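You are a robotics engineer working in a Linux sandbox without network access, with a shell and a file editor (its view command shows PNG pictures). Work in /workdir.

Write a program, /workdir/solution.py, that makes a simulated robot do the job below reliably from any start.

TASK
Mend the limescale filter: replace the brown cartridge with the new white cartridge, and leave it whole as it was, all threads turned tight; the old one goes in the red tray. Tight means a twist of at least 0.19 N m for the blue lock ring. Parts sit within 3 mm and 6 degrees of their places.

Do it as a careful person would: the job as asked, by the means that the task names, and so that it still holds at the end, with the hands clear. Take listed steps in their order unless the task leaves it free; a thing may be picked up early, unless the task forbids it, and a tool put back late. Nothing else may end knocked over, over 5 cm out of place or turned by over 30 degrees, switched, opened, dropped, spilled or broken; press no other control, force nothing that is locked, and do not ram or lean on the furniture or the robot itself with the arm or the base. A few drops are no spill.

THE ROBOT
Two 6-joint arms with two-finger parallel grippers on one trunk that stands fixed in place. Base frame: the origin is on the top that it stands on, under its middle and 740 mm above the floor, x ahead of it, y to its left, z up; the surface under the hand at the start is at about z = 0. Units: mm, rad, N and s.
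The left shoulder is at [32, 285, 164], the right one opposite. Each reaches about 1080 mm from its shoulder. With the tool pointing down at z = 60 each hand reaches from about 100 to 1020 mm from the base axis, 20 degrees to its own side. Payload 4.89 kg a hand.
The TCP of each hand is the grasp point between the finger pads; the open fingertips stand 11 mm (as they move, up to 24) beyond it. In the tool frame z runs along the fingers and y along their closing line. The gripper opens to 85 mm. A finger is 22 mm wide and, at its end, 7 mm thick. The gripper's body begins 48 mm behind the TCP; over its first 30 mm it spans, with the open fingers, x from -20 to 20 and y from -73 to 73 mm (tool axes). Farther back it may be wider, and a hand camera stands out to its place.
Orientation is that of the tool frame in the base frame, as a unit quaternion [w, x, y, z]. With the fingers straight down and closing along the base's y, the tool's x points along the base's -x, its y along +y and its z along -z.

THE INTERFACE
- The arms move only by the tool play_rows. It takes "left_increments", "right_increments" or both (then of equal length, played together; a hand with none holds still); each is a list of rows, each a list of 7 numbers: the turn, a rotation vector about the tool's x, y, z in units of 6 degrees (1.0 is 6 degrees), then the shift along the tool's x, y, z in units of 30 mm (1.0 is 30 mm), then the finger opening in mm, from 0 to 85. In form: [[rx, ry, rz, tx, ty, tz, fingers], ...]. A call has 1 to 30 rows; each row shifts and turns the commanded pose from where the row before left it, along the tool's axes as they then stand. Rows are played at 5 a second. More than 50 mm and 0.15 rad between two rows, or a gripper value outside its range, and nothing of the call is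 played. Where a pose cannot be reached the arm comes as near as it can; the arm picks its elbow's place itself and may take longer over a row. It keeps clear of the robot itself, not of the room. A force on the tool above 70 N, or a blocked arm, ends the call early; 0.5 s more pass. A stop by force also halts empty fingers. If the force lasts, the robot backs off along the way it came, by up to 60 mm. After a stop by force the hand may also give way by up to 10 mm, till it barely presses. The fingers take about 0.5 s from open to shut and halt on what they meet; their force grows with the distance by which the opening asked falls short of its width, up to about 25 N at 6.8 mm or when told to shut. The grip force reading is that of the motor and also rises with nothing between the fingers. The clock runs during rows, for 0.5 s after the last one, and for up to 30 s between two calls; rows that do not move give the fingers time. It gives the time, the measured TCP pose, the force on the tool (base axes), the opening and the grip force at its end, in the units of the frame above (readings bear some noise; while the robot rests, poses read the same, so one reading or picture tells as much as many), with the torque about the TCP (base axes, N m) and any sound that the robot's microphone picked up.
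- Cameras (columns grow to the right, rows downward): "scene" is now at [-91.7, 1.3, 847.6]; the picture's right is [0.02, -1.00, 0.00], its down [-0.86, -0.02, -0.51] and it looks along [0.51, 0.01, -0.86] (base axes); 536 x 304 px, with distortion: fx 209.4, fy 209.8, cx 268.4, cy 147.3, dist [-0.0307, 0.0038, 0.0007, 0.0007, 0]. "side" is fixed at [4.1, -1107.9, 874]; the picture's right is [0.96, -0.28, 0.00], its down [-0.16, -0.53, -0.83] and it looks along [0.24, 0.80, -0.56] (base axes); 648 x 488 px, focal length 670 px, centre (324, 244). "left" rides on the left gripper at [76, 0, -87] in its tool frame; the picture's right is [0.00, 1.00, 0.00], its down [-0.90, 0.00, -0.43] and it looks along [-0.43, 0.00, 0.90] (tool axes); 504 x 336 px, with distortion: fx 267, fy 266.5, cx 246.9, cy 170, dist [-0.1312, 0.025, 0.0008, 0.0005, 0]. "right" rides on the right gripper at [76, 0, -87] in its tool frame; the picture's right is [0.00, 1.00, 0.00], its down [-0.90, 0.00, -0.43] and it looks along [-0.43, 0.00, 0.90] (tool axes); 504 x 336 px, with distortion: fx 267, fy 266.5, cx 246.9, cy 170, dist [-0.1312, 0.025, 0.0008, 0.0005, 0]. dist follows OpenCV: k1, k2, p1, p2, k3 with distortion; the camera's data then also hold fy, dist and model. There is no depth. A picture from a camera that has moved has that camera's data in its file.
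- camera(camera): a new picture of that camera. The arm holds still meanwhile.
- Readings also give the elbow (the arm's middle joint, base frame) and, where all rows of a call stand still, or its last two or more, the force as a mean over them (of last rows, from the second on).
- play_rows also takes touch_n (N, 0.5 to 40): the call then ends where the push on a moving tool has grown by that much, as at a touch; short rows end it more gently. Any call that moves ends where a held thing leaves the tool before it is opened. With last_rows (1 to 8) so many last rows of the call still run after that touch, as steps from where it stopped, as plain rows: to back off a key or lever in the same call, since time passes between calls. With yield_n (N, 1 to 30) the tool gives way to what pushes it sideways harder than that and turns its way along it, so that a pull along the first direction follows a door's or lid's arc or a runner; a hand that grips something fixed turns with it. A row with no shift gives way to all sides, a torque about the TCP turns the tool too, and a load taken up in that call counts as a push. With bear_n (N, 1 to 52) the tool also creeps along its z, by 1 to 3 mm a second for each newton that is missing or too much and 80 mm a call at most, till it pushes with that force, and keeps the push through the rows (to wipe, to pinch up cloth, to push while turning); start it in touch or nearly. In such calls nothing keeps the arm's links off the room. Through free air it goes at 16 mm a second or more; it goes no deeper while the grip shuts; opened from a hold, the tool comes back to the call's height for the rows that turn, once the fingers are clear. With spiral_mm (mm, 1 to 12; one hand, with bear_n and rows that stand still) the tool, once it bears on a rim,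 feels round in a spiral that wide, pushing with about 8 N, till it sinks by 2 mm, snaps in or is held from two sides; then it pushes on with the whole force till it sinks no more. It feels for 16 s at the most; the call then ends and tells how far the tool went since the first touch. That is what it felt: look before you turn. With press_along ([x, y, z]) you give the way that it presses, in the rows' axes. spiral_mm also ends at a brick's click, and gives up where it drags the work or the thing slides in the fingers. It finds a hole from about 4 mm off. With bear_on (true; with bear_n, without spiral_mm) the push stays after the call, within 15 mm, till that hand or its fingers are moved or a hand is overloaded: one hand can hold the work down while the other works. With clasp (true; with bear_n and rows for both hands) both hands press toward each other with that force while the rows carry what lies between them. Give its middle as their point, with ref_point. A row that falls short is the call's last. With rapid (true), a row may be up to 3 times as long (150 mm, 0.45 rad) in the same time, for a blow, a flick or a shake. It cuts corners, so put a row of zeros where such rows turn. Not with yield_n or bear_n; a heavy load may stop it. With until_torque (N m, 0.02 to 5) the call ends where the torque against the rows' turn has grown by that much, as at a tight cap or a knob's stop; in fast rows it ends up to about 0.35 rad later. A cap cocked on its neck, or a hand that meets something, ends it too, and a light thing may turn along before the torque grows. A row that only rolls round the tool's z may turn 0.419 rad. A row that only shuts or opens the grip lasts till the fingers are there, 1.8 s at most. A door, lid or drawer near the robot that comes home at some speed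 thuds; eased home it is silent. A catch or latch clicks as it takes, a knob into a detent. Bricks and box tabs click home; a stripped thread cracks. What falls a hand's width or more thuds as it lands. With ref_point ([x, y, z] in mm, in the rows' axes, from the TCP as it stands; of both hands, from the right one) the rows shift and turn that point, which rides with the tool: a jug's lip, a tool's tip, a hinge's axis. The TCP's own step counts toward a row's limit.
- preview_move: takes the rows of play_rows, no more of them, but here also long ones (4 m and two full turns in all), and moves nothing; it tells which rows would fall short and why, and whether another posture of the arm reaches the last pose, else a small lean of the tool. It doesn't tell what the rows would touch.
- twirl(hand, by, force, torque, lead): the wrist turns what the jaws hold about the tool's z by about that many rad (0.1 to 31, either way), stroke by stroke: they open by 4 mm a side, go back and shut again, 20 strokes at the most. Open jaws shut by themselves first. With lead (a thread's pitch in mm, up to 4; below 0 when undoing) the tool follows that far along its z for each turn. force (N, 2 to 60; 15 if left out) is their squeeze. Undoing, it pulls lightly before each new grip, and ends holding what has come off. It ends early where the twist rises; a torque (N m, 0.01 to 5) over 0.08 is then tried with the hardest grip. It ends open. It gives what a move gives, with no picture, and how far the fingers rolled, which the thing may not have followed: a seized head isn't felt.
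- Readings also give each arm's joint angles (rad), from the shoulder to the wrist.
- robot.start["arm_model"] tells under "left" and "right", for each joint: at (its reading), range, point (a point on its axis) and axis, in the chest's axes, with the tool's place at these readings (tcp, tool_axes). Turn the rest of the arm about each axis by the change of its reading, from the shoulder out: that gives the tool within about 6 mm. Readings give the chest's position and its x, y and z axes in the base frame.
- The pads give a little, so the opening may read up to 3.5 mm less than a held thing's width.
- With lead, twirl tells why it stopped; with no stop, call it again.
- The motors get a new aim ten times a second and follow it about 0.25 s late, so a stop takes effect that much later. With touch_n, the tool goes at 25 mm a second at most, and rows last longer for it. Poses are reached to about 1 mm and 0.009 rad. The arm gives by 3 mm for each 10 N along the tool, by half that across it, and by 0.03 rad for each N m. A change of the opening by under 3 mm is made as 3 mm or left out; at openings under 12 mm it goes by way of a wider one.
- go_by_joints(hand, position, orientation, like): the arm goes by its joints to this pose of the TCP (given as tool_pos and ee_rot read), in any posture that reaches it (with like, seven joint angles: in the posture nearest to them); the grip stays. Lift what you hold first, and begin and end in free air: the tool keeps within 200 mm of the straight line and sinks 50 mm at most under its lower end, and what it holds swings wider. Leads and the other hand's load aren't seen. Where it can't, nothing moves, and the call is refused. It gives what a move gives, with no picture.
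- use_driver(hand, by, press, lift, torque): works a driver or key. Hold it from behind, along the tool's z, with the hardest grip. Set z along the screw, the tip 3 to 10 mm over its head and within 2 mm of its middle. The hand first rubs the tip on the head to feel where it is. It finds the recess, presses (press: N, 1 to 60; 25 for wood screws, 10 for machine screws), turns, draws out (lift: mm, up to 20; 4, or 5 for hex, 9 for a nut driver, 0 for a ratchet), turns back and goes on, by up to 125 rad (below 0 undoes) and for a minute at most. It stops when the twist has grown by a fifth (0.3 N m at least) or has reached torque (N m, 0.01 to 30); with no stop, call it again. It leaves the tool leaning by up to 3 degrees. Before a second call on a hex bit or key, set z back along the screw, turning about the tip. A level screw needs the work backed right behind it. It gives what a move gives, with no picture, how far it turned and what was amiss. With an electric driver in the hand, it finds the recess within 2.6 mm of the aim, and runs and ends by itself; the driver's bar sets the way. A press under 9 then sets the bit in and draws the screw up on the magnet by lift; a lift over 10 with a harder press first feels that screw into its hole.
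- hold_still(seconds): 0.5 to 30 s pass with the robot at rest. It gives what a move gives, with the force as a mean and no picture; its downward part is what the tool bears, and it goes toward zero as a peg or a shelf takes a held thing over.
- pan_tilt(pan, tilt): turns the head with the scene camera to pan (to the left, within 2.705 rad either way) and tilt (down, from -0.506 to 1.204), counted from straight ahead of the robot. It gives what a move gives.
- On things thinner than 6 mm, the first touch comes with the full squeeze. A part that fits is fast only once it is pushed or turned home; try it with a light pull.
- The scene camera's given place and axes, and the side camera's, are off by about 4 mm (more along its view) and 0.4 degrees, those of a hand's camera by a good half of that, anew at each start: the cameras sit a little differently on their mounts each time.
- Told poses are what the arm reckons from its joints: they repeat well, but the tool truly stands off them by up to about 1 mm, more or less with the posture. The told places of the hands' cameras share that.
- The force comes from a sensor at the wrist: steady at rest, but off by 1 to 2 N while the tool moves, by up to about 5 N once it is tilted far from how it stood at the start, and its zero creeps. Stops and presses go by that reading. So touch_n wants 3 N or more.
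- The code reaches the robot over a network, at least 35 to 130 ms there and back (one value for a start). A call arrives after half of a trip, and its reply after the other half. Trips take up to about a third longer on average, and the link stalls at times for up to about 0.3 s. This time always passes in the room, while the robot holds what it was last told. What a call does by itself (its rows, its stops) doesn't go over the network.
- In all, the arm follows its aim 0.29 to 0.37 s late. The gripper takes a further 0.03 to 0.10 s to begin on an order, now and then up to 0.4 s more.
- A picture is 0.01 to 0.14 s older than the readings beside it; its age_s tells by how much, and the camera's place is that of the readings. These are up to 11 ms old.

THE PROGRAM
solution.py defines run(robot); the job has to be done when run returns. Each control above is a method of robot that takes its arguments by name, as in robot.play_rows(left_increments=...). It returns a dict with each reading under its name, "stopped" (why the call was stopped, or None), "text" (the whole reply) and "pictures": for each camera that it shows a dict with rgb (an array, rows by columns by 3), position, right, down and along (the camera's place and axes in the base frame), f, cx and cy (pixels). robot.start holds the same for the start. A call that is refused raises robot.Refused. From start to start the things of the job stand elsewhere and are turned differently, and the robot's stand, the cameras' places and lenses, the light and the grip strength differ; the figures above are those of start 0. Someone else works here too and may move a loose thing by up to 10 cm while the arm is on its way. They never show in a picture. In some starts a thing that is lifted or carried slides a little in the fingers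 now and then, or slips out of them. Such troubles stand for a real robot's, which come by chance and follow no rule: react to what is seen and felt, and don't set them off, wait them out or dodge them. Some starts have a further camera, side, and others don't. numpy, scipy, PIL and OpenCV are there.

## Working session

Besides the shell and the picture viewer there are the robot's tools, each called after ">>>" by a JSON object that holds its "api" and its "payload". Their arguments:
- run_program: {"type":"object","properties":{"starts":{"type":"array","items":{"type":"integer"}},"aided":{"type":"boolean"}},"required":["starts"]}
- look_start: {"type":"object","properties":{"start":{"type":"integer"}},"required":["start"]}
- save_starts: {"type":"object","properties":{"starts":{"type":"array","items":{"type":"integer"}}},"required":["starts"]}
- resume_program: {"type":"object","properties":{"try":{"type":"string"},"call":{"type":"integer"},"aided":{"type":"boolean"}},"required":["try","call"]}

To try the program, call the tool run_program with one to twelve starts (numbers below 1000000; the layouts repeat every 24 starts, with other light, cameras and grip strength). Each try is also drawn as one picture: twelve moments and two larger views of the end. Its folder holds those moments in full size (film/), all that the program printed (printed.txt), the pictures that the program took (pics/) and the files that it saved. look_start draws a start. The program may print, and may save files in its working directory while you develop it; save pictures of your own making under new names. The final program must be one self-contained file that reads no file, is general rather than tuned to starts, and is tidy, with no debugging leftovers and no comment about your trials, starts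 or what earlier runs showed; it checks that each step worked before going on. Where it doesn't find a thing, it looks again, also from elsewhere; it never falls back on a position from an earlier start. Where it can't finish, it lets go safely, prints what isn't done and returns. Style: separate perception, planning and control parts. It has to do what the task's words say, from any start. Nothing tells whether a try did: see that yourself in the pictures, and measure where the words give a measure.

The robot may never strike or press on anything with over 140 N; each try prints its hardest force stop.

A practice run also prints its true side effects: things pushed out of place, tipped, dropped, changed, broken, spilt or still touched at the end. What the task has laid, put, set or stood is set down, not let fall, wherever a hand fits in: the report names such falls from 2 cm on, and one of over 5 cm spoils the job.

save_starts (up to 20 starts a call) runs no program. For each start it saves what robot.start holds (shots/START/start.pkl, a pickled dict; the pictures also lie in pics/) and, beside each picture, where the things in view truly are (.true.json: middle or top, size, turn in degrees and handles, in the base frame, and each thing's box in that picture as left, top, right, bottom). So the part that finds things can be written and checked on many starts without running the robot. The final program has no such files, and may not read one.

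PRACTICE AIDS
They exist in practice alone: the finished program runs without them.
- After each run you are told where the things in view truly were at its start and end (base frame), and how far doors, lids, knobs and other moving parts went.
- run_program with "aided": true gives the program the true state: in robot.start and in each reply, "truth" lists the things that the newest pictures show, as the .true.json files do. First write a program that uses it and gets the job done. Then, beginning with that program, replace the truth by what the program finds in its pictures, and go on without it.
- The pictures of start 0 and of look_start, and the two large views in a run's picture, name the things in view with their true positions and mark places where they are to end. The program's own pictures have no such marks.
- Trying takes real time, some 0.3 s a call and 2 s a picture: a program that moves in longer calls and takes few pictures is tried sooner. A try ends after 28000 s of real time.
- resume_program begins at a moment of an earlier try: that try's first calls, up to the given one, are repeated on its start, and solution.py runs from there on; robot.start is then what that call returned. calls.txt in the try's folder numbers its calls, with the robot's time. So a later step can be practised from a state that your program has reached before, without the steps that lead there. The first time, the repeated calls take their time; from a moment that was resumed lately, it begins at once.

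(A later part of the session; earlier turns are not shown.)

```bash
cd /workdir/dev && cat p2_plan.py
```

```text
# ======================================================================================
# Planning
# ======================================================================================

SAFE_Z = 390.0          # a tool at this height passes over everything on the table
GOOD_ROOM = 14.0        # clearance that a path should keep
ROW_SHIFT, ROW_TURN = 30.0, 8.0
OPEN = 85.0
RING_TILT = 55.0
UNSEEN_X = -135.0       # behind this line the cameras see little, so the low hand stays out
MIDDLE = (330.0, 0.0)   # both hands reach well round this place
YAWS = np.arange(-180.0, 180.0, 15.0)

# Something for a hand to do: pose lists to choose from, the spheres that cover fingers and load,
# and the names of the things that it may come close to.
Errand = namedtuple("Errand", "options load skip")

# Styles of grip on a lying part, as the tool's turn from the part's axis and its tilt. A slanted grip
# can stand the part on its foot; the others need less room, and serve to move it into the open.
SLANTED = ((180, -30), (180, -21), (180, -12), (0, 42), (0, 50))
PLUMB = ((0, 0), (180, 0))
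ENDWISE = ((90, 0), (270, 0))

# Spheres (x, y, z, radius) that cover the hand, in the tool frame.
HAND_SPHERES = np.array([
    (0, -48, -38, 23), (0, 48, -38, 23), (0, -48, -68, 24), (0, 48, -68, 24), (0, 0, -72, 24),
    (80, 0, -97, 24), (55, 0, -113, 13), (-42, 0, -100, 24),
    (0, 0, -122, 42), (0, 0, -160, 42), (0, 0, -200, 42), (0, 0, -242, 44), (0, 0, -268, 42)], float)

# Spheres that cover the trunk: its foot, the bracket on it and the camera's mast.
TRUNK_SPHERES = np.array(
    [(0, 0, 25, 54), (0, 0, 70, 42)] + [(x, 0, 120, 36) for x in (-75, -45, -15, 15, 50)]
    + [(-0.19 * rise, 0, 120 + rise, 28) for rise in range(30, 720, 35)], float)


def between(a, b, shift=ROW_SHIFT, turn=ROW_TURN):
    """Poses along the straight way from a (left out) to b."""
    count = max(1, math.ceil(np.linalg.norm(b.p - a.p) / shift - 1e-6),
                math.ceil(math.hypot(b.yaw - a.yaw, b.tilt - a.tilt) / turn - 1e-6))
    return [Pose(a.p + (b.p - a.p) * k, a.yaw + (b.yaw - a.yaw) * k, a.tilt + (b.tilt - a.tilt) * k)
            for k in np.arange(1, count + 1) / count]


def pose_span(a, b):
    """About how far the hand travels between two poses."""
    return np.linalg.norm(a.p - b.p) + 2.0 * math.hypot(a.yaw - b.yaw, a.tilt - b.tilt)


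class Linkage:
    """Closed-form postures of one arm (elbow up), as spheres for clearance checks."""

    def __init__(self, start, side):
        model = start["arm_model"][side]
        points = np.array(model["point"]) + start["chest position"]
        normal, tool_z = np.array(model["axis"][1]), np.array(model["tool_axes"])[:, 2]
        offsets = (points - points[0]) @ normal
        flat = points - np.outer(offsets, normal)
        wrist_to_tcp = np.array(model["tcp"]) + start["chest position"] - points[5]
        self.base = points[0]
        self.sign = float(np.sign(offsets[5]))
        self.upper_offset, self.fore_offset, self.wrist_offset = np.abs(offsets[[1, 3, 5]])
        self.upper, self.fore = np.linalg.norm(flat[3] - flat[1]), np.linalg.norm(flat[4] - flat[3])
        self.hand = abs(wrist_to_tcp @ tool_z)
        self.wrist = math.sqrt(wrist_to_tcp @ wrist_to_tcp - self.hand ** 2)
        self.bend_range = model["range"][3]
        self.roll_limit = math.degrees(model["range"][6][1]) - 5.0

    def posture(self, poses):
        """Tool axes, joint places, wrist roll and whether each pose can be reached."""
        tcp = np.array([pose.p for pose in poses])
        axes = np.array([tool_axes(pose.yaw, pose.tilt) for pose in poses])
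        wrist2 = tcp - self.hand * axes[:, :, 2]
        offset = wrist2 - self.base
        radius = np.hypot(offset[:, 0], offset[:, 1])
        heading = np.arctan2(offset[:, 1], offset[:, 0]) - self.sign * np.arcsin(
            np.minimum(self.wrist_offset / radius, 1.0))
        ahead = np.column_stack([np.cos(heading), np.sin(heading), 0 * heading])
        inward = self.sign * np.cross(UP, ahead)
        link = unit(self.sign * np.cross(axes[:, :, 2], inward))
        wrist1 = wrist2 - self.wrist * link
        reach, rise = np.sum((wrist1 - self.base) * ahead, 1), wrist1[:, 2] - self.base[2]
        bend = np.arccos(np.clip((reach ** 2 + rise ** 2 - self.upper ** 2 - self.fore ** 2)
                                 / (2 * self.upper * self.fore), -1, 1))
        lean = np.arctan2(reach, rise) - np.arctan2(self.fore * np.sin(bend), self.upper + self.fore * np.cos(bend))
        elbow = self.base + self.upper * (np.sin(lean)[:, None] * ahead + np.cos(lean)[:, None] * UP)
        roll = np.degrees(np.arctan2(np.sum(link * axes[:, :, 1], 1), -np.sum(link * axes[:, :, 0], 1)))
        plain = np.degrees(heading) - np.array([pose.yaw for pose in poses])
        roll = plain + wrap(roll - plain)
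        ok = ((radius > self.wrist_offset + 45) & (np.abs(roll) < self.roll_limit)
              & (bend > self.bend_range[0] + 0.3) & (bend < self.bend_range[1] - 0.08))
        joints = dict(shoulder=self.base + self.upper_offset * inward, elbow=elbow + self.upper_offset * inward,
                      knee=elbow + self.fore_offset * inward, wrist1=wrist1, wrist2=wrist2, link=link,
                      fore=wrist1 - (self.wrist_offset - self.fore_offset) * inward, inward=inward)
        return tcp, axes, joints, roll, ok

    def spheres(self, poses, extra):
        """Spheres of the outer arm with `extra` (tool frame), of the inner arm, and the reachability."""
        tcp, axes, j, _, ok = self.posture(poses)

        def chain(a, b, radii):
            k = np.linspace(0, 1, len(radii))[None, :, None]
            centres = a[:, None] * (1 - k) + b[:, None] * k
            return np.concatenate([centres, np.broadcast_to(np.array(radii, float)[None, :, None],
                                                            (len(tcp), len(radii), 1))], 2)

        local = np.vstack([HAND_SPHERES, extra])
        hand = np.concatenate([tcp[:, None] + np.einsum("nij,kj->nki", axes, local[:, :3]),
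                               np.broadcast_to(local[None, :, 3:], (len(tcp), len(local), 1))], 2)
        outer = np.concatenate([hand, chain(j["wrist2"], j["wrist1"] - 20 * j["link"], [44] * 4),
                                chain(j["wrist1"], j["fore"] - 20 * j["inward"], [44] * 5)], 1)
        fore = chain(j["fore"], j["knee"], [46] * 8 + [62] * 3)
        foot = np.broadcast_to(self.base, tcp.shape)
        inner = np.concatenate([chain(foot * (1, 1, 0.2), foot, [76, 66, 66]),
                                chain(foot, j["shoulder"] + 15 * j["inward"], [62] * 4),
                                chain(j["shoulder"], j["elbow"], [62] + [56] * 8 + [64])], 1)
        return outer, fore, inner, ok

    def unwound(self, pose):
        """The same pose with its yaw counted so that the wrist's roll is smallest."""
        roll = self.posture([pose])[3][0]
        return pose._replace(yaw=pose.yaw + 360.0 * round(roll / 360.0))

    def rest_pose(self):
        """High up and swung back, which turns the shoulder away from the table's middle."""
        outward = -self.sign * 135.0
        return Pose(at(self.base + 480.0 * toward(outward), SAFE_Z + 10), outward, 0.0)

    def swing(self, a, b):
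        """Poses from a to b on an arc round the front of the arm's base, which keeps the hand away from it."""
        (r0, h0), (r1, h1) = [(apart(q.p, self.base), bearing(q.p - self.base)) for q in (a, b)]
        sweep = h1 - h0
        length = math.hypot(r1 - r0, b.p[2] - a.p[2], math.radians(sweep) * max(r0, r1))
        count = max(1, math.ceil(length / ROW_SHIFT), math.ceil(math.hypot(b.yaw - a.yaw, b.tilt - a.tilt) / ROW_TURN))
        return [Pose(at(self.base + (r0 + (r1 - r0) * k) * toward(h0 + sweep * k), a.p[2] + (b.p[2] - a.p[2]) * k),
                     a.yaw + (b.yaw - a.yaw) * k, a.tilt + (b.tilt - a.tilt) * k)
                for k in np.arange(1, count + 1) / count]


def sphere_gaps(moving, fixed):
    """Smallest gap, for each pose, between its spheres and the fixed ones (shared or per pose)."""
    fixed = fixed if fixed.ndim == 3 else fixed[None]
    span = np.linalg.norm(moving[:, :, None, :3] - fixed[:, None, :, :3], axis=3)
    return (span - moving[:, :, None, 3] - fixed[:, None, :, 3]).min((1, 2))


def load_spheres(opening, part=None, hold=None):
    """Spheres, in the tool frame, that cover the fingers and a part between them."""
    spheres = [(0, side * (opening / 2 + 5), z, 12) for side in (-1, 1) for z in (-12, 10)]
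    if part is not None:
        foot, axis = held_at(hold)
        spheres += [(*(foot + level * axis), part.width / 2 + 2) for level in np.arange(12, part.length, 18)]
        spheres += [(*(foot + 16 * axis), part.bands[0].radius + 2)]
    return np.array(spheres, float)


def tube_points(foot, axis, length, radius):
    """Points over the surface of a cylinder."""
    rim = np.vstack([radius * circle(axis, 14), np.zeros(3)])
    return np.vstack([foot + axis * step + rim for step in np.linspace(0, length, int(length / 10) + 2)])


def head_points(plate, top):
    """Points over the head with its unions, and over what stands on it up to this height."""
    along = toward(plate.yaw)
    corners = on_plate(plate.xy, plate.yaw, [(x, y) for x in range(-60, 61, 20) for y in (-40, 40)], PLATE_TOP)
    return np.vstack([corners, tube_points(at(plate.xy, 22) - 64 * along, along, 128, 14),
                      tube_points(at(plate.xy, 0), UP, 58, 29), tube_points(at(plate.xy, 0), UP, top, 19)])


def ring_pose(xy, z, yaw):
    """The slanted grip on the ring at this height."""
    return drawn_back(Pose(at(xy, z), yaw, RING_TILT), 8.0)


class Planner:
    """Knows what stands on the table and finds poses and paths that keep clear of it."""

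    def __init__(self, start):
        self.links = {side: Linkage(start, side) for side in SIDES}
        self.obstacles = {}
        self.tops = np.zeros((0, 3))
        self.claims = {}                # the patches of the table that belong to things known by name

    def own_body(self, points):
        """Which of these points lie on the trunk, on the arms' feet or in the sweep of their shoulders."""
        near = cKDTree(TRUNK_SPHERES[:, :3]).query(points)[0] < 75
        for link in self.links.values():
            near |= np.linalg.norm(points[:, :2] - link.base[:2], axis=1) < np.where(points[:, 2] > 70, 225.0, 100.0)
        return near

    def set_tops(self, tops):
        """Takes everything under these tops as clutter, but for what belongs to things known by name."""
        for place, radius, height in self.claims.values():
            spans = np.linalg.norm(tops[:, :2] - place[:2], axis=1)
            tops = tops[(spans > radius) | (spans > 0.7 * radius) & (tops[:, 2] > height)]
        self.tops = tops
        for name, group in (("low clutter", tops[tops[:, 2] < 40]), ("tall clutter", tops[tops[:, 2] >= 40])):
            self.set_obstacle(name, [at(top, z) for top in group for z in np.arange(top[2], 0, -20.0)])

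    def claim(self, name, place, radius, height):
        """From now on, the tops round this place count as those of the thing with this name."""
        self.claims[name] = (place, radius, height)
        self.set_tops(self.tops)

    def set_obstacle(self, name, points):
        if points is None or len(points) == 0:
            self.obstacles.pop(name, None)
            self.claims.pop(name, None)
        else:
            self.obstacles[name] = cKDTree(points)

    def floor_gaps(self, spots):
        """Level distance from each spot to the nearest known thing or foot of the robot."""
        solid = [tree.data[:, :2] for tree in self.obstacles.values()]
        solid += [tube_points(at(xy, 0), UP, 0, 100)[:, :2] for xy in [(0, 0)] + [link.base for link in self.links.values()]]
        return cKDTree(np.vstack(solid)).query(np.array(spots)[:, :2])[0]

    def room(self, side, poses, extra, skip=()):
        """Clearance of the arm at each pose, the other arm at rest; very low where out of reach."""
        outer, fore, inner, ok = self.links[side].spheres(poses, extra)
        other = self.links[SIDES[side == "right"]]
        resting = np.concatenate(other.spheres([other.rest_pose()], load_spheres(OPEN))[:3], 1)[0]
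        whole = np.concatenate([outer, fore, inner[:, 7:]], 1)
        body = np.delete(outer, np.s_[len(HAND_SPHERES):len(HAND_SPHERES) + len(extra)], 1)
        gaps = [sphere_gaps(whole, TRUNK_SPHERES), sphere_gaps(whole, resting) - 20.0, sphere_gaps(outer, inner) - 15.0,
                sphere_gaps(outer[:, :8], fore), (body[..., 2] - body[..., 3]).min(1) + 8.0,
                (np.maximum(outer[..., 0] - UNSEEN_X, outer[..., 2] - SAFE_Z + 60) - outer[..., 3]).min(1)]
        for name, tree in self.obstacles.items():
            if name not in skip:
                span = tree.query(whole[..., :3], distance_upper_bound=160.0)[0]
                gaps.append((span - whole[..., 3]).min(1))
        return np.where(ok, np.min(gaps, 0), -999.0)

    def rank(self, side, options, extra, skip=(), yaw=None):
        """Sorts equally long pose lists by clearance and by a small turn from this yaw: (merit, poses)."""
        if not options:
            return []
        link = self.links[side]
        turns = 360.0 * np.round(link.posture([poses[0] for poses in options])[3] / 360.0)
        options = [[pose._replace(yaw=pose.yaw + turn) for pose in poses] for poses, turn in zip(options, turns)]
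        rooms = self.room(side, [pose for poses in options for pose in poses], extra, skip).reshape(len(options), -1)
        yaw = bearing(options[0][0].p - link.base) if yaw is None else yaw
        ranked = [(min(room, GOOD_ROOM + 8) - 0.02 * abs(poses[0].yaw - yaw), poses)
                  for room, poses in zip(rooms.min(1), options) if room > 2]
        return sorted(ranked, key=lambda option: -option[0])

    def ring_window(self, side, xy, z):
        """The widest span of yaws (low, high) over which the hand can circle the ring, or None."""
        yaws = self.links[side].unwound(ring_pose(xy, z, 0.0)).yaw + np.arange(-240.0, 241.0, 7.5)
        rooms = np.min([self.room(side, [drawn_back(ring_pose(xy, z, yaw), back) for yaw in yaws], load_spheres(72), ("head",))
                        for back in (0.0, 55.0)], 0)
        for least in (GOOD_ROOM + 4, GOOD_ROOM - 4, 4.0):
            labels, _ = ndimage.label(rooms > least)
            span = yaws[labels == np.bincount(labels, labels > 0).argmax()] if labels.any() else []
            if len(span) > (6 if least > 5 else 4):
                spare = max(0.0, span[-1] - span[0] - 135.0) / 2
                return span[0] + spare, span[-1] - spare
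        return None

    def routes(self, side, start, goal, extra):
        """Paths that keep clear, the roomier first. Near an end that is tight, a path may be as tight as it."""
        link = self.links[side]
        ends = self.room(side, [start, goal], extra)

        def clear(poses, wanted):
            spans = np.array([(pose_span(pose, start), pose_span(pose, goal)) for pose in poses])
            needed = (np.maximum(ends, -30.0) - 1.5 + 0.15 * np.maximum(spans - 40.0, 0.0)).min(1)
            return self.room(side, poses, extra) >= np.minimum(needed, wanted)

        for wanted, roundabout in ((GOOD_ROOM + 6, False), (10.0, False), (10.0, True), (2.0, False), (2.0, True)):
            if ends[1] <= 0:
                return
            if roundabout:
                path = wander(start, goal, lambda poses: clear(poses, wanted))
            else:
                path = next((path for path in hops(link, start, goal) if clear(path, wanted).all()), None)
            if path:
                yield path


def hops(link, start, goal):
    """Paths that go up, across and down again, the lowest first."""
    floor = max(start.p[2], goal.p[2])
    for height in [floor] + [z for z in (130, 170, 220, 280, 340, SAFE_Z + 10) if z > floor + 15]:
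        a, b = raised(start, height), raised(goal, height)
        upright = [a._replace(tilt=0.0), b._replace(tilt=0.0)]
        for stops in ([], upright, [upright[0], upright[1]._replace(yaw=a.yaw), upright[1]],
                      [upright[0], upright[0]._replace(yaw=b.yaw), upright[1]]):
            stops = [start, a, *stops, b, goal]
            yield [pose for here, there in zip(stops, stops[1:]) if pose_span(here, there) > 0.01
                   for pose in link.swing(here, there)] or [goal]


def wander(start, goal, clear):
    """A path through tight places, or None: trees of clear moves grow from both ends till they meet."""
    random = np.random.default_rng(0)
    heights = min(start.p[2], goal.p[2]), max(start.p[2], goal.p[2], SAFE_Z + 60)
    tilts = min(start.tilt, goal.tilt, 0.0), max(start.tilt, goal.tilt, 0.0)
    trees = [[start]], [[goal]]

    def grow(tree, target):
        branch = min(tree, key=lambda stops: pose_span(stops[-1], target))
        way = between(branch[-1], target)
        count = int(np.cumprod(clear(way)).sum())
        if count:
            tree.append(branch + [way[count - 1]])
        return count > 0, count == len(way)

    for turn in range(500):
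        tree, other = trees[turn % 2], trees[1 - turn % 2]
        seed = tree[random.integers(len(tree))][-1]
        place = seed.p + random.normal(0.0, 130.0, 3)
        target = Pose(at(place, np.clip(place[2], *heights)), seed.yaw + random.normal(0.0, 40.0),
                      float(np.clip(seed.tilt + random.normal(0.0, 25.0), *tilts)))
        if grow(tree, target)[0] and grow(other, tree[-1][-1])[1]:
            stops, path = trees[0][-1] + trees[1][-1][-2::-1], []
            while len(stops) > 1:
                last = next((i for i in range(len(stops) - 1, 1, -1) if clear(between(stops[0], stops[i])).all()), 1)
                path, stops = path + between(stops[0], stops[last]), stops[last:]
            return path
    return None


def lookouts(place, z, past=0.0, aside=0.0):
    """Poses at this height from which the hand camera sees the place; the TCP stands this far past and beside it."""
    return [[Pose(at(place, z) + past * toward(yaw) + across_by * toward(yaw + 90.0), yaw, 0.0)]
            for yaw in YAWS for across_by in {aside, -aside}]


def upright_grips(part, foot, lift, tilt=0.0):
    """Ways to take a standing part: approach, grip, lifted."""
    grips = [Pose(foot + part.grip * UP, yaw, tilt) for yaw in YAWS]
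    return [[drawn_back(grip, part.length + 46.0 - part.grip), grip, shifted(grip, lift * UP)] for grip in grips]


def lying_grips(part, seen, style):
    """Ways to take a lying part in this style, clear of its ring if it has one: approach, grip, lifted."""
    clear_of_ring = seen.slid + part.bands[0].end + 21.0
    level = np.clip(clear_of_ring, part.grip - (4.0 if style is SLANTED else 20.0), part.length - 6.0)
    options = []
    for turn, tilt in style:
        lean = math.radians(abs(tilt))
        fingertips = (14.0 if style is ENDWISE else 22.0) * math.cos(lean) + 11.0 * math.sin(lean)
        grip = drawn_back(Pose(seen.foot + level * seen.axis, bearing(seen.axis) + turn, tilt),
                          (fingertips + 4.0 - part.width / 2) / math.cos(lean))
        options.append([drawn_back(grip, 75.0), grip, shifted(grip, 75.0 * UP)])
    return options


def upturned_grips(xy):
    """Ways to take the dome by its ring when both are upside down: approach, grip, lifted till the dome hangs free."""
    grips = [Pose(at(xy, 22.0) + 9.0 * toward(yaw), yaw, 60.0) for yaw in YAWS]
    return [[drawn_back(grip, 75.0), grip, shifted(grip, 110.0 * UP)] for grip in grips]


def set_downs(hold, foot, lift):
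    """Ways to stand a held part on a place: above it, down, hand drawn back."""
    downs = [holding_pose(hold, foot, yaw) for yaw in YAWS]
    return [[shifted(down, lift * UP), down, drawn_back(down, 60.0)] for down in downs]


def seatings(hold, seat, entry):
    """Ways to put a held part on the head, whose top is this far over the seat: lookout, above, down, hand drawn back."""
    return [[Pose(seat + (entry + hold.grip + 40.0) * UP + 45.0 * toward(way[0].yaw), way[0].yaw, hold.tilt), *way]
            for way in set_downs(hold, seat, entry + 12.0)]
```

```bash
cd /workdir/dev && cat p3_ctrl.py p4_cell.py
```

```text
# ======================================================================================
# Control
# ======================================================================================

class Arm:
    """One arm and its gripper. Rows are relative, so the commanded pose is tracked here."""

    def __init__(self, robot, side):
        self.robot, self.side = robot, side
        self.pose = Pose(np.zeros(3), 0.0, 0.0)
        self.opening = OPEN
        self.part = self.hold = None
        self.span = 0.0                 # the width of what the fingers were last shut on
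        self._read(robot.start)
        self.adopt_reading()

    def _read(self, reply):
        prefix = self.side + "_"
        w, x, y, z = reply[prefix + "ee_rot"]
        self.reply = reply
        self.place = np.array(reply[prefix + "tool_pos"], float)
        self.axes = Rotation.from_quat([x, y, z, w]).as_matrix()
        self.force = np.array(reply.get(prefix + "mean force", reply[prefix + "force"]), float)
        self.torque = np.array(reply[prefix + "wrist_torque"], float)
        self.width = reply[prefix + "opening"]

    def measured(self):
        yaw = self.pose.yaw + wrap(bearing(self.axes[:, 1]) - 90.0 - self.pose.yaw)
        return Pose(self.place, yaw, math.degrees(math.atan2(self.axes[2, 0], -self.axes[2, 2])))

    def adopt_reading(self):
        """Takes the measured pose as the commanded one."""
        self.pose = self.measured()
        self._aim = (self.place, self.axes)

    def _rows(self, poses):
        """Rows for these poses, rounded as the robot rounds them, and the aim after each."""
        (place, axes), rows, aims = self._aim, [], []
        for pose in poses:
            turn = Rotation.from_matrix(axes.T @ tool_axes(pose.yaw, pose.tilt)).as_rotvec().round(4)
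            shift = (axes.T @ (pose.p - place)).round(1)
            rows.append([float(v) for v in (*np.degrees(turn) / 6.0, *shift / 30.0, self.opening)])
            place, axes = place + axes @ shift, axes @ Rotation.from_rotvec(turn).as_matrix()
            aims.append((place, axes))
        return rows, aims

    def _stop_on(self, path):
        """After an early end, the command lies on the path where the tool got to."""
        here = self.measured()
        fine = [q for a, b in zip(path, path[1:]) for q in [a] + between(a, b, 0.2, 0.2)]
        misses = [pose_span(q, here._replace(yaw=q.yaw + wrap(here.yaw - q.yaw))) for q in fine]
        self.pose = fine[int(np.argmin(misses))]
        self._aim = (self.pose.p, tool_axes(self.pose.yaw, self.pose.tilt))
        if min(misses) > 8.0:
            self.adopt_reading()

    def follow(self, poses, **options):
        """Plays the poses, one row each. False if a call ended early."""
        for first in range(0, len(poses), 30):
            stretch = poses[first:first + 30]
            rows, aims = self._rows(stretch)
            self._read(self.robot.play_rows(**{self.side + "_increments": rows}, **options))
            ended_early = self.reply["stopped"] or "out of reach" in self.reply["text"]
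            if ended_early:
                self._stop_on([self.pose] + stretch)
                log('   stop', self.side, self.reply["stopped"] or [l for l in self.reply["text"].split('\n') if 'reach' in l], self.place, self.force) if not options or 'left the' in str(self.reply["stopped"]) else None  #D
            else:
                self.pose, self._aim = stretch[-1], aims[-1]
            self._check_hold()
            if ended_early:
                return False
        return True

    def settle(self):
        """In free air, makes up for what the tool stands off its commanded place. False if that is stopped."""
        if np.linalg.norm(self.place - self.pose.p) < 0.6:
            return True
        self.wait()
        log('      settle', self.place - self.pose.p) if np.linalg.norm(self.place - self.pose.p) > 1.5 else None  #D
        self._aim = (self.place, self._aim[1])
        return self.follow([self.pose])

    def _check_hold(self):
        if self.part is not None and self.width < self.span - 5.0:
            part, self.part = self.part, None
            raise Slipped(part)

    def can_follow(self, poses):
        """Asks the robot, without moving, whether the arm gets through these poses."""
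        keep = np.unique(np.linspace(0, len(poses) - 1, min(30, len(poses))).round().astype(int))
        rows, _ = self._rows([poses[i] for i in keep])
        try:
            return "fall short" not in self.robot.preview_move(**{self.side + "_increments": rows})["text"]
        except self.robot.Refused:
            return True

    def move(self, pose, shift=ROW_SHIFT, turn=ROW_TURN, **options):
        return self.follow(between(self.pose, pose, shift, turn), **options)

    def set_fingers(self, opening):
        self.opening = float(opening)
        self.follow([self.pose])

    def grip(self, width):
        """Shuts the fingers; True if they meet something of this width."""
        self.span = width
        self.set_fingers(width - 9.0)
        return abs(self.width - width + 1.0) < 3.5

    def release(self):
        self.part = None
        self.set_fingers(min(OPEN, self.span + 22.0))

    def load(self):
        return load_spheres(self.opening, self.part, self.hold)

    def feel(self, pose, step, force=4.0):
        """Goes to the pose in short rows; False if a touch stopped it on the way."""
        return self.move(pose, shift=step, turn=2.0, touch_n=force)

    def work_down(self):
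        """Bears down lightly, and feels round in a small spiral till the held part sinks."""
        self._read(self.robot.play_rows(**{self.side + "_increments": [[0.0] * 6 + [self.opening]]}, bear_n=8.0,
                                        spiral_mm=4.0, press_along=[float(v) for v in -self.axes[2]]))
        self.adopt_reading()
        self._check_hold()

    def twist(self, xy, readings=0):
        """The torque on the tool about the upright axis through this place, averaged with further readings."""
        twists = []
        for count in range(readings + 1):
            if count:
                self.wait()
            twists.append(self.torque[2] + np.cross(self.place - at(xy, 0), self.force)[2] / 1000.0)
        return float(np.mean(twists))

    def wait(self, seconds=0.5):
        self._read(self.robot.hold_still(seconds=seconds))

    def picture(self):
        return self.robot.camera(camera=self.side)["pictures"][self.side]


class Cell:
    """Both arms with what is known of the table: moves clear of things, and looks for them."""

    def __init__(self, robot):
        self.robot = robot
        self.arms = {side: Arm(robot, side) for side in SIDES}
        self.planner = Planner(robot.start)
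        self.arm = None                 # the arm at work; the other one rests
        self.mounts = {}
        self.overview = []
        self.view = None                # the latest picture of a hand camera
        self.plate = None
        self.head_top = SEAT_Z + DOME.length

    # ---- moving ----

    def go(self, pose, then=()):
        """Takes the working arm to the pose if it can also go on through the further ones."""
        arm = self.arm
        for path in itertools.islice(self.planner.routes(arm.side, arm.pose, pose, arm.load()), 3):
            if arm.can_follow(path + list(then)):
                return arm.follow(path) and arm.settle()
            log('   preview refuses', arm.side, pose)  #D
        log('   no way', arm.side, pose)  #D
        return False

    def reach(self, options, skip=(), load=None):
        """Goes to the first pose of the best of these pose lists, and returns that list, or None."""
        arm = self.arm
        ranked = self.planner.rank(arm.side, options, arm.load() if load is None else load, skip, arm.pose.yaw)
        for _, poses in ranked[:3] + ranked[3::3]:
            if self.go(poses[0], poses[1:]):
                return poses
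        return None

    def rest(self):
        """Sends the working arm up and out to its side."""
        arm = self.arm
        if arm is None:
            return
        if arm.part is None and arm.opening != OPEN:
            arm.set_fingers(OPEN)
        for _ in range(3):
            if self.go(self.planner.links[arm.side].rest_pose()):
                self.arm = None
                return
            arm.feel(shifted(arm.pose, 50.0 * UP), 4.0, 6.0)
        raise Trouble(f"the {arm.side} arm cannot get out of the way")

    def use(self, side):
        if self.arm is not self.arms[side]:
            self.rest()
            self.arm = self.arms[side]

    def holding(self):
        return self.arm is not None and self.arm.part is not None

    def approach(self, task, *errands, least=-math.inf, precise=True):
        """Like `reach`, with the empty hand that best serves the task and the errands that are to follow it."""
        def merit(side):
            ranks = [self.planner.rank(side, *errand) for errand in (task, *errands)]
            return min(rank[0][0] if rank else -math.inf for rank in ranks)

        merits = {side: merit(side) for side in SIDES}
        for side in sorted(SIDES, key=lambda side: -merits[side] - 6.0 * (self.arm is self.arms[side])):
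            if merits[side] > least:
                self.use(side)
                if self.arm.opening != OPEN:
                    self.arm.set_fingers(OPEN)
                if precise:
                    self.calibrate()
                poses = self.reach(task.options, task.skip, task.load)
                if poses:
                    return poses
        return None

    # ---- looking ----

    def look(self):
        arm = self.arm
        self.view = View(arm.picture(), self.mounts.get(arm.side), arm.part is None and arm.opening == OPEN)
        return self.view

    def wake(self):
        """Lifts both hands above everything and parks them."""
        for arm in self.arms.values():
            arm.move(raised(arm.pose, max(arm.pose.p[2], SAFE_Z)))
        for side in sorted(SIDES, key=lambda side: -abs(self.arms[side].pose.p[1])):
            self.arm = self.arms[side]
            self.rest()

    def survey(self, shift=(0.0, 0.0, 0.0)):
        """Pictures the whole table from high up, and maps what stands on it."""
        self.rest()
        self.robot.pan_tilt(pan=0.0, tilt=1.15)
        self.overview = [View(self.robot.camera(camera="scene")["pictures"]["scene"], open_fingers=False)]
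        points = [np.zeros((0, 3))]
        for side, sense in zip(SIDES, (-1, 1)):
            self.use(side)
            for x, y, yaw, tilt in ((600, 220, -150.0 * sense, 25.0), (400, 170, 0.0, 12.0), (300, 170, 0.0, 38.0)):
                views = []
                for step in ((0, 0, 0), (0, 70 * sense, 0), (-70, 0, 0)):
                    if self.go(self.planner.links[side].unwound(Pose(np.add((x, y * sense, 500), step) + shift, yaw, tilt))):
                        views.append(self.look())
                if len(views) == 3:
                    points.append(stereo_points(views[0], views[1:]))
                self.overview += views[:2]
        points = np.vstack(points)
        self.planner.set_tops(height_map(points[~self.planner.own_body(points)]))
        save('survey', (self.overview, points, self.planner.tops))  #D

    def watch(self, finder, near, z, other_side=False):
        """Looks for a thing around a place, from this height and then from higher up and other sides.

        `finder(view, near)` gives None or the thing, as a tuple that begins with its place.
        """
        looks = 0
        for rise, aside in ((0, 0), (110, 0), (0, 110), (110, 130), (200, 0), (200, 160)):
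            options = lookouts(near, z + rise, 45.0 * self.holding(), aside)
            if other_side or looks > 1:
                options = [poses for poses in options if abs(wrap(poses[0].yaw - bearing(self.view.axes[2]))) > 60]
            if self.reach(options) if self.holding() else self.approach(Errand(options, load_spheres(OPEN), ()), precise=False):
                found, looks = finder(self.look(), near), looks + 1
                if found is not None or looks == 3:
                    return found
        return None

    def search(self, name, finder, hint, z, patches, other_side=False):
        """Finds a thing: at the hint, else wherever an overview of the table shows these patches of colour.

        Anywhere but at the hint, it must show at the same place from a second side: a printed picture does not.
        """
        def places():
            yield from likely_places(self.overview, self.planner.tops, patches)[:6] if hint is None else [hint]
            for shift in () if self.holding() else ((0, 0, 0), (40, 40, -40)):
                self.survey(shift)
                yield from likely_places(self.overview, self.planner.tops, patches)[:6]

        for place in places():
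            log('   candidate', name, place) if place is not hint else None  #D
            found = self.watch(finder, place, z, other_side)
            if found is None:
                continue
            if place is hint and apart(found[0], hint) < 8.0:
                return found
            again = self.watch(finder, found[0], z, other_side=True)
            log('   confirm', name, found[0], again and again[0])  #D
            if again is not None and apart(again[0], found[0]) < 16.0:
                return again
        raise Trouble(f"the {name} was not found")

    def note_part(self, part, sighting):
        """Enters a part among the obstacles, or takes it out."""
        points = None
        if sighting is not None:
            foot, axis = sighting.foot, sighting.axis
            points = np.vstack([tube_points(foot, axis, part.length, part.width / 2),
                                tube_points(foot, axis, part.bands[0].end, part.bands[0].radius)])
            self.planner.claim(part.name, foot + axis * part.length / 2, 55.0, 130.0)
        self.planner.set_obstacle(part.name, points)

    def note_head(self, plate=None, top=None):
        if plate is not None:
            if self.plate is not None:
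                plate = plate._replace(yaw=self.plate.yaw + wrap(2 * (plate.yaw - self.plate.yaw)) / 2)
            self.plate = plate
            self.planner.claim("head", plate.xy, 85.0, 160.0)
        self.head_top = top or self.head_top
        self.planner.set_obstacle("head", head_points(self.plate, self.head_top))

    def find_head(self, other_side=False):
        hint = None if self.plate is None else self.plate.xy
        patches = [Patch("brass", 25.0, 15.0, 140.0), Patch("blue", RING_Z, 35.0, 90.0)]
        self.note_head(self.search("filter head", find_plate, hint, 200.0, patches, other_side))

    def poses_round(self, place, past=0.0):
        """Lookouts from which the working hand sees this place from four sides."""
        options = self.planner.rank(self.arm.side, lookouts(place, 170.0, past), self.arm.load())
        poses = sorted((poses[0] for _, poses in options), key=lambda pose: pose.yaw)
        poses = [pose for pose in poses if abs(pose.yaw - poses[len(poses) // 2].yaw) <= 105]
        return [poses[i] for i in np.linspace(0, len(poses) - 1, 4).round().astype(int)] if poses else []

    def calibrate(self):
        """Finds how the working hand's camera sits, from views of the plate from several sides."""
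        arm = self.arm
        for _ in range(3):
            if arm.side in self.mounts:
                return
            poses = self.poses_round(self.plate.xy)
            poses += [Pose(at(self.plate.xy, 290.0) + 45 * toward(pose.yaw), pose.yaw, 0.0) for pose in poses[-2:-1]]
            views = [self.look() for pose in poses if self.go(pose)]
            pairs = [(view, plate) for view in views for plate in [find_plate(view, self.plate.xy)] if plate]
            if len(pairs) >= 3:
                plate, mount, worst = fit_plate(*zip(*pairs), with_mount=True)
                log('calibrated', arm.side, len(pairs), mount.round(2).tolist(), 'worst %.2f' % worst, 'err', plate.xy - tr('head')[:2])  #D
                if worst < 1.5:
                    self.mounts[arm.side] = mount
                    return self.note_head(plate)
            self.find_head()
            self.use(arm.side)
        raise Trouble(f"the {arm.side} camera could not be checked against the head's plate")

    def free_spots(self, near, errand):
        """Bare places on the table for the working hand's errand: the roomy ones near this place first."""
        sights, cramped = [], []
        spots = [at(middle, 0) + r * toward(a) for middle in (near, self.plate.xy)
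                 for r in (0, 50, 100, 130, 160, 200, 250) for a in range(0, 360, 15 if r else 360)]
        for spot, gap in zip(spots, self.planner.floor_gaps(spots)):
            shares = [share for view in self.overview[1:] for share in [bare_share(view, spot, 45)] if share is not None]
            if gap > 45 and shares and np.median(shares) > 0.75:
                sights.append((min(gap, 85) - 0.1 * apart(spot, near) + 300 * min(np.median(shares), 0.97), spot))
        for _, spot in sorted(sights, key=lambda sight: -sight[0]):
            ranks = self.planner.rank(self.arm.side, *errand(spot))
            if len(ranks) >= 4 and ranks[3][0] > GOOD_ROOM:
                yield spot
            elif ranks and ranks[0][0] > 6.0:
                cramped.append(spot)
        yield from cramped
```

```bash
cd /workdir/dev && cat p5b_parts.py
```

```text
class Handler:
    """Finds, takes and puts down the loose parts, and keeps track of where they are."""

    def __init__(self, cell):
        self.cell = cell
        self.on_head = [OLD, DOME]
        self.sightings = {}             # where each part was last known to be
        self.fallen = set()             # parts that have not been in a hand since they fell
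        self.tray = None

    # ---- finding ----

    def note_tray(self, blob):
        planner = self.cell.planner
        self.tray = at(blob.place, TRAY_FLOOR)
        planner.claim("tray", self.tray, 100.0, 70.0)
        planner.set_obstacle("tray", [at(self.tray, TRAY_RIM) + r * toward(a) for r in (65, 85) for a in range(0, 360, 10)])

    def find_tray(self):
        self.note_tray(self.cell.search("red tray", find_tray, self.tray, 210.0, [Patch("red", TRAY_RIM, 90.0, 190.0)]))

    @staticmethod
    def finder(part):
        return find_standing_dome if part is DOME else lambda view, near: find_cartridge(view, part, near)

    def note(self, part, sighting):
        self.sightings[part] = sighting
        self.cell.note_part(part, sighting)

    def set_on_head(self, part, is_on):
        self.on_head = [other for other in self.on_head if other is not part] + [part] * is_on
        self.cell.note_head(top=max([SPIGOT_Z] + [SEAT_Z + other.length for other in self.on_head]))

    def find_part(self, part):
        hint = self.sightings[part].foot if part in self.sightings else None
        if part is DOME:
            self.note(part, self.examine_dome(hint))
        else:
            patch = Patch(part.bands[0].colour, 45.0, 12.0, 50.0)
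            self.note(part, self.cell.search(part.name, self.finder(part), hint, 200.0, [patch]))
        s = self.sightings[part]; log('found', part.name, s.foot, s.axis * 10, 'sup %.2f slid %.0f' % s[2:], 'err', s.foot + s.axis * part.length / 2 - tr(part.name if part is not DOME else 'dome'))  #D

    def examine_dome(self, hint):
        """Finds the ring, and tells from several sides how the clear dome sits in it."""
        cell = self.cell
        ring = cell.search(RING.name, find_ring, hint, 200.0, [Patch("blue", 12.0, 40.0, 90.0)])
        pairs = [(cell.view, ring)]
        cell.calibrate()
        views = [cell.look() for pose in cell.poses_round(ring.foot, past=-55.0) if cell.go(pose)]
        pairs = [(view, seen) for view in views for seen in [find_ring(view, ring.foot, 30.0)] if seen] or pairs
        log('   ring views', len(views), ['%.2f' % seen.support for _, seen in pairs], ['%.1f' % lip_vote(view, ring) for view, _ in pairs])  #D
        return fit_dome([view for view, _ in pairs], best_of(seen for _, seen in pairs))

    def height_on_head(self, part, guess):
        """How high the part's foot (of the dome: its ring's) stands over the seat, or None if it is not on the head."""
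        cell = self.cell
        for turn in range(2):
            cell.find_head(other_side=turn > 0)
            z, support = foot_height(cell.view, part, cell.plate.xy, SEAT_Z + guess)
            log('   on head?', part.name, '%.1f sup %.2f' % (z - SEAT_Z, support))  #D
            if support > 0.45:
                return z - SEAT_Z
        return None

    def find_fallen(self, part, near):
        self.set_on_head(part, False)
        self.fallen.add(part)
        self.sightings[part] = Sighting(at(near, 0), UP, 0.0)
        self.find_part(part)

    def recover(self, part):
        """After a part has left the fingers: gets the hand clear, and finds the part and what it may have knocked off."""
        cell, arm = self.cell, self.cell.arm
        below = arm.place
        arm.set_fingers(OPEN)
        arm.feel(shifted(arm.pose, 70.0 * UP), 4.0, 6.0)
        if self.height_on_head(part, 5.0 * (part is DOME)) is not None:
            self.set_on_head(part, True)
        else:
            self.find_fallen(part, below)
            for other in list(self.on_head):
                if self.height_on_head(other, 0.0) is None:
                    self.find_fallen(other, cell.plate.xy)

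    # ---- taking ----

    def grip(self, part, pose, sighting, span=None):
        """From the approach pose, goes in and shuts the fingers. Backs out if they do not get the part."""
        arm = self.cell.arm
        start = arm.pose
        span = span or (part.length if hold_of(pose, sighting.foot, sighting.axis).roll else part.width)
        opening = min(OPEN, span + (26.0 if sighting.axis[2] > 0.9 else 18.0))
        arm.set_fingers(opening)
        went_in = arm.feel(drawn_back(pose, 45.0), 8.0, 6.0) and arm.settle() and arm.feel(pose, 4.0, 3.5)
        if not went_in and np.linalg.norm(arm.place - pose.p) < 9.0:
            went_in = arm.move(drawn_back(arm.pose, 2.0))
        if went_in and arm.grip(span):
            arm.part, arm.hold = part, hold_of(arm.measured(), sighting.foot, sighting.axis)
            log('gripped', part.name, arm.side, 'w %.1f' % arm.width, 'yaw %.0f' % pose.yaw, np.array(arm.hold), 'F', arm.force, 'off', arm.place - pose.p)  #D
            self.cell.note_part(part, None)
            self.fallen.discard(part)
            return True
        log('missed', part.name, went_in, arm.width, arm.place, pose.p)  #D
        arm.set_fingers(opening)
        arm.move(start, shift=20.0)
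        return False

    def lift(self, pose, by):
        """Lifts the part from where it was gripped, and farther by what it has slid in the fingers."""
        arm = self.cell.arm
        arm.move(shifted(pose, by * UP), shift=15.0)
        slid = self.check_hold()
        if slid:
            arm.move(shifted(pose, (by + slid) * UP), shift=15.0)

    def comes_off(self):
        """Draws the held part up a little. If it would take the head along, eases it down again and gives False."""
        arm = self.cell.arm
        start = arm.measured()
        if arm.feel(shifted(arm.pose, 22.0 * UP), 1.5, 6.0):
            return True
        log('stuck', arm.force, arm.place)  #D
        arm.move(raised(arm.pose, start.p[2]))
        return False

    def take(self, part, errand):
        """Gets the part into a hand that can go on to the errand. False if it sits fast on the head."""
        if part in self.on_head:
            return self.draw_out(part, errand)
        self.pick_up(part, errand)
        return True

    def draw_out(self, part, errand):
        cell = self.cell
        lift = (SEAT_Z + NEW.length if part is DOME else SPIGOT_Z) - SEAT_Z + 20.0
        for _ in range(5):
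            foot = at(cell.plate.xy, SEAT_Z)
            taking = Errand(upright_grips(part, foot, lift), load_spheres(OPEN), ("head",))
            poses = cell.approach(taking, errand) or cell.approach(taking)
            if poses is None:
                raise Trouble(f"no hand gets at the {part.name}")
            arm = cell.arm
            plate = find_plate(cell.look(), foot)
            if plate is None or apart(plate.xy, foot) > 8.0:
                cell.find_head()
                continue
            cell.note_head(plate)
            log('head err', plate.xy - tr('head')[:2], 'yaw %.1f' % plate.yaw, len(plate.holes))  #D
            foot = at(plate.xy, SEAT_Z)
            pose = poses[1]._replace(p=foot + part.grip * UP)
            if self.grip(part, pose, Sighting(foot, UP, 1.0)):
                if not self.comes_off():
                    arm.release()
                    arm.move(shifted(pose, 60.0 * UP))
                    return False
                self.lift(pose, lift)
                self.set_on_head(part, False)
                return True
        raise Trouble(f"the fingers did not get the {part.name}")

    def sight_closely(self, part, known):
        """Looks again from the approach pose. Gives the part if it still is about as known, else finds it anew."""
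        seen = self.finder(part)(self.cell.look(), known.foot)
        if seen is None:
            self.find_part(part)
            return None
        self.note(part, seen)
        log('saw', part.name, 'err', seen.foot + seen.axis * (43 if part is DOME else 38) - tr(part.name if part is not DOME else 'dome'), 'support %.2f' % seen.support)  #D
        return seen if np.linalg.norm(seen.foot - known.foot) < 14.0 and seen.axis @ known.axis > 0.97 else None

    def pick_up(self, part, errand):
        """Takes a loose part from above. A lying one is stood up first, a far one is brought nearer."""
        cell = self.cell
        styles = [SLANTED, PLUMB] + [ENDWISE] * (part.length < OPEN)
        for _ in range(12):
            known = self.sightings[part]
            if known.axis[2] < 0.9:
                if known.axis[2] < -0.9:
                    self.tip_dome(known)
                else:
                    self.stand_up(part, known, styles)
                if part is DOME:
                    self.find_part(part)
                continue
            taking = Errand(upright_grips(part, known.foot, 40.0), load_spheres(part.width + 26.0), (part.name, "tray"))
            goes_on = cell.approach(taking, errand)
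            poses = (goes_on or cell.approach(taking)
                     or cell.approach(taking._replace(options=upright_grips(part, known.foot, 40.0, tilt=45.0))))
            if poses is None:
                raise Trouble(f"no hand gets at the {part.name}")
            seen = self.sight_closely(part, known)
            if seen is None:
                continue
            if not self.grip(part, poses[1]._replace(p=seen.foot + part.grip * UP), seen):
                self.find_part(part)
                continue
            self.lift(cell.arm.pose, 40.0)
            if goes_on:
                return
            self.put_on_table(MIDDLE)
        raise Trouble(f"the {part.name} could not be picked up")

    def tip_dome(self, known):
        """Lays a dome that is upside down on its side. It is taken by its ring, which would drop off otherwise."""
        cell = self.cell
        poses = cell.approach(Errand(upturned_grips(known.foot), load_spheres(RING.width + 18.0), (DOME.name, "low clutter")))
        if poses is None:
            raise Trouble(f"no hand gets at the upturned {DOME.name}")
        if self.grip(DOME, poses[1], known, RING.width):
            cell.arm.move(poses[2], shift=8.0)
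            self.put_on_table(MIDDLE, lying=True)

    def stand_up(self, part, known, styles):
        """Stands a lying part on its foot. Where there is no room for that grip, lays it in the open instead.

        The styles are tried in their order; one that misses goes to the end of the list. If none has
        room, the hand feels its way down beside the filter's other parts.
        """
        cell = self.cell
        neighbours = ("head", OLD.name, NEW.name, DOME.name)
        choices = [(style, ()) for style in styles] + [(style, neighbours) for style in styles if style is not SLANTED]
        for style, beside in choices:
            skip = (part.name, "low clutter", *beside) + ("tray",) * (style is not SLANTED)
            opening = OPEN if style is ENDWISE else part.width + 18.0
            taking = Errand(lying_grips(part, known, style), load_spheres(opening), skip)
            poses = cell.approach(taking, least=8.0 if style is SLANTED else -math.inf)
            if poses:
                break
        else:
            raise Trouble(f"no hand gets at the lying {part.name}")
        planned = poses[1]
        seen = known if part is DOME else self.sight_closely(part, known)       # a lying dome takes several views
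        if seen is None:
            return
        pose = min((way[1] for way in lying_grips(part, seen, style)),
                   key=lambda pose: abs(pose.tilt - planned.tilt) + abs(wrap(pose.yaw - planned.yaw)))
        pose = pose._replace(yaw=planned.yaw + wrap(pose.yaw - planned.yaw))
        if not self.grip(part, pose, seen):
            styles.sort(key=lambda other: other is style)
            return
        cell.arm.move(shifted(pose, 75.0 * UP), shift=15.0)
        if not seen.slid:
            self.check_hold()
        styles.sort(key=lambda other: other is not SLANTED)
        self.put_on_table(seen.foot if style is SLANTED else MIDDLE, lying=style is not SLANTED)

    # ---- putting down ----

    def check_hold(self, view=None):
        """Measures whether the held part has slid or swung in the fingers, and gives how far its foot has moved."""
        arm = self.cell.arm
        hold = None if arm.hold.roll else find_in_hand(view or self.cell.look(), arm.part, arm.place, arm.axes, arm.hold)
        log('in hand', arm.part.name, np.array(arm.hold), '->', None if hold is None else np.array(hold), 'true centre', arm.axes.T @ (tr(arm.part.name if arm.part is not DOME else 'dome') - arm.place))  #D
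        moved = 0.0 if hold is None else np.linalg.norm(held_at(hold)[0] - held_at(arm.hold)[0])
        if moved < 3.0:
            return 0.0
        log('   hold changed', np.array(arm.hold), np.array(hold))  #D
        arm.hold = hold
        return moved

    def stance(self, lying):
        """The hold by which the tool is placed: that of the held part, or one that leaves it on its side."""
        arm = self.cell.arm
        if not lying:
            return arm.hold
        tilt = 0.0 if arm.hold.roll else arm.hold.tilt - math.copysign(90.0, arm.hold.tilt)
        return Hold(0.0, arm.part.bands[0].radius - (tool_axes(0.0, tilt) @ held_at(arm.hold)[0])[2], tilt)

    def ways_down(self, place, lift, lying):
        """Ways to put the held part on a place; a lying one is laid so that the hand can stand it up from there."""
        planner, arm = self.cell.planner, self.cell.arm

        def can_stand_up(pose):
            foot, axis = (tool_axes(pose.yaw, pose.tilt) @ vector for vector in held_at(arm.hold))
            grips = lying_grips(arm.part, Sighting(pose.p + foot, axis, 0.0), SLANTED)
            return any(merit > GOOD_ROOM + 3 for merit, _ in planner.rank(arm.side, grips, load_spheres(OPEN)))

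        return [way for way in set_downs(self.stance(lying), place, lift) if not lying or can_stand_up(way[1])]

    def set_down(self, place, lift, skip=(), lying=False, slack=4.5):
        """Lowers the held part onto this place and lets go. False unless it comes to rest, at most `slack` too high."""
        cell, arm = self.cell, self.cell.arm
        part = arm.part
        poses = cell.reach(self.ways_down(place, lift, lying), skip)
        if poses is None:
            return False
        above = poses[0]
        self.check_hold()
        down = holding_pose(self.stance(lying), place, above.yaw)
        arm.move(shifted(down, (lift - 15.0) * UP), shift=15.0)
        touched = not arm.feel(shifted(down, -34.0 * UP), 2.0, 3.0)
        log('set down', part.name, touched, 'dz %.1f' % (arm.place[2] - down.p[2]), arm.force)  #D
        if touched and arm.place[2] > down.p[2] + 3.0:
            self.check_hold()
        if not touched or arm.place[2] > holding_pose(self.stance(lying), place, above.yaw).p[2] + slack + 4.5 * lying:
            arm.move(above, shift=15.0)
            return False
        foot, axis = held_at(arm.hold)
        self.note(part, Sighting(arm.place + arm.axes @ foot, arm.axes @ axis, 0.0))
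        arm.release()
        arm.move(drawn_back(arm.pose, 60.0), shift=15.0)
        return True

    def put_on_table(self, near, lying=False):
        """Puts the held part on a free place from which it can be taken again."""
        cell, arm = self.cell, self.cell.arm

        def errand(spot):
            ranks = (cell.planner.rank(side, upright_grips(arm.part, spot, 40.0), load_spheres(OPEN)) for side in SIDES)
            within_reach = any(rank and rank[0][0] > GOOD_ROOM for rank in ranks)
            return Errand(self.ways_down(spot, 40.0, lying) if within_reach else [], arm.load(), ())

        for spot, slack in zip(cell.free_spots(near, errand), (4.5, 4.5, 20.0, 20.0, 40.0, 40.0)):
            log('spot', spot)  #D
            if self.set_down(spot, 40.0, lying=lying, slack=slack):
                return
        raise Trouble(f"there is no free place for the {arm.part.name}")

    def put_down_here(self):
        """Lowers the held part onto whatever lies beneath it, and lets go."""
        arm = self.cell.arm
        arm.feel(raised(arm.pose, 0.0), 4.0)
        arm.release()
        arm.feel(drawn_back(arm.pose, 60.0), 4.0, 6.0)

    def tray_errand(self, part):
        hold = Hold(0.0, part.grip, 0.0)
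        return Errand(set_downs(hold, self.tray, 70.0), load_spheres(part.width, part, hold), ("tray",))

    def head_errand(self, part):
        hold = Hold(0.0, part.grip, 0.0)
        entry = NEW.length if part is DOME else SPIGOT_Z - SEAT_Z
        return Errand(seatings(hold, at(self.cell.plate.xy, SEAT_Z), entry), load_spheres(part.width, part, hold), ("head",))

    def put_in_tray(self):
        """Stands the held part in the tray; where that fails, on the table."""
        cell = self.cell
        for _ in range(4):
            if cell.reach(set_downs(cell.arm.hold, self.tray, 70.0), ("tray",)) is None:
                break
            aim = self.tray
            seen = find_tray(cell.look(), aim) or cell.watch(find_tray, aim, 210.0)
            log('   tray seen', seen and seen.place - tr('tray'))  #D
            if seen is None:
                break
            self.note_tray(seen)
            if apart(self.tray, aim) < 15.0 and self.set_down(self.tray, 50.0, ("tray",)):
                return
        self.put_on_table(MIDDLE)

    def is_in_tray(self, part):
        self.find_tray()
        seen = self.finder(part)(self.cell.view, self.sightings[part].foot)
        if seen is None:
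            self.find_part(part)
        else:
            self.note(part, seen)
        seen = self.sightings[part]
        middle = seen.foot + seen.axis * part.length / 2
        log('in tray?', middle, self.tray)  #D
        return apart(middle, self.tray) < 50.0 and (seen.axis[2] > 0.97 or middle[2] < TRAY_RIM)

    def put_on_head(self):
        """Puts the held part down over what stands on the head; if that fails or the part has slid, on the table."""
        cell, arm = self.cell, self.cell.arm
        part, entry = arm.part, cell.head_top - SEAT_Z
        for _ in range(4):
            seat = at(cell.plate.xy, SEAT_Z)
            poses = cell.reach(seatings(arm.hold, seat, entry), ("head",))
            if poses is None:
                break
            view = cell.look()
            self.check_hold(view)
            if abs(arm.hold.grip - part.grip) > 14.0 or abs(arm.hold.tilt) > 8.0:
                break
            plate = find_plate(view, seat) or cell.watch(find_plate, seat, 260.0)
            if plate is None:
                break
            cell.note_head(plate)
            log('head err', plate.xy - tr('head')[:2], 'yaw %.1f' % plate.yaw, len(plate.holes))  #D
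            if cell.view is view and apart(plate.xy, seat) < 8.0 and self.lower(at(plate.xy, SEAT_Z), poses[0].yaw, entry):
                arm.release()
                arm.move(drawn_back(arm.pose, 70.0), shift=15.0)
                return self.set_on_head(part, True)
        self.put_on_table(cell.plate.xy)
        cell.find_head()

    def lower(self, seat, yaw, entry):
        """Lowers the held part, working it past the rims that it meets. Lifts it again unless it stays on the head."""
        arm = self.cell.arm

        def seated():
            return holding_pose(arm.hold, seat, yaw)

        def gap():
            return arm.place[2] - seated().p[2]

        arm.move(shifted(seated(), (entry + 8.0) * UP), shift=15.0)
        arm.settle()
        arm.feel(shifted(seated(), -8.0 * UP), 1.8, 3.5)
        log('lower', arm.part.name, 'short %.1f' % gap(), 'F', arm.force)  #D
        if gap() > 2.0:
            arm.feel(shifted(seated(), -8.0 * UP), 1.8, 5.0)
            log('   again short %.1f' % gap(), 'F', arm.force)  #D
        for _ in range(3):
            # A ring that rests on its thread no longer tells where the dome is.
            if gap() > 3.5 + PITCH * TURNS * (arm.part is DOME):
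                self.check_hold()
            if gap() > 3.5 and apart(arm.place, seated().p) < 6.0:
                arm.work_down()
                log('   spiral short %.1f' % gap(), 'F', arm.force, 'off', (arm.place - seated().p)[:2], arm.reply['stopped'])  #D
        if gap() <= 3.5 or not self.comes_off():
            return True
        arm.move(raised(arm.pose, max(arm.pose.p[2], seated().p[2] + entry + 8.0)), shift=10.0)
        return False
```

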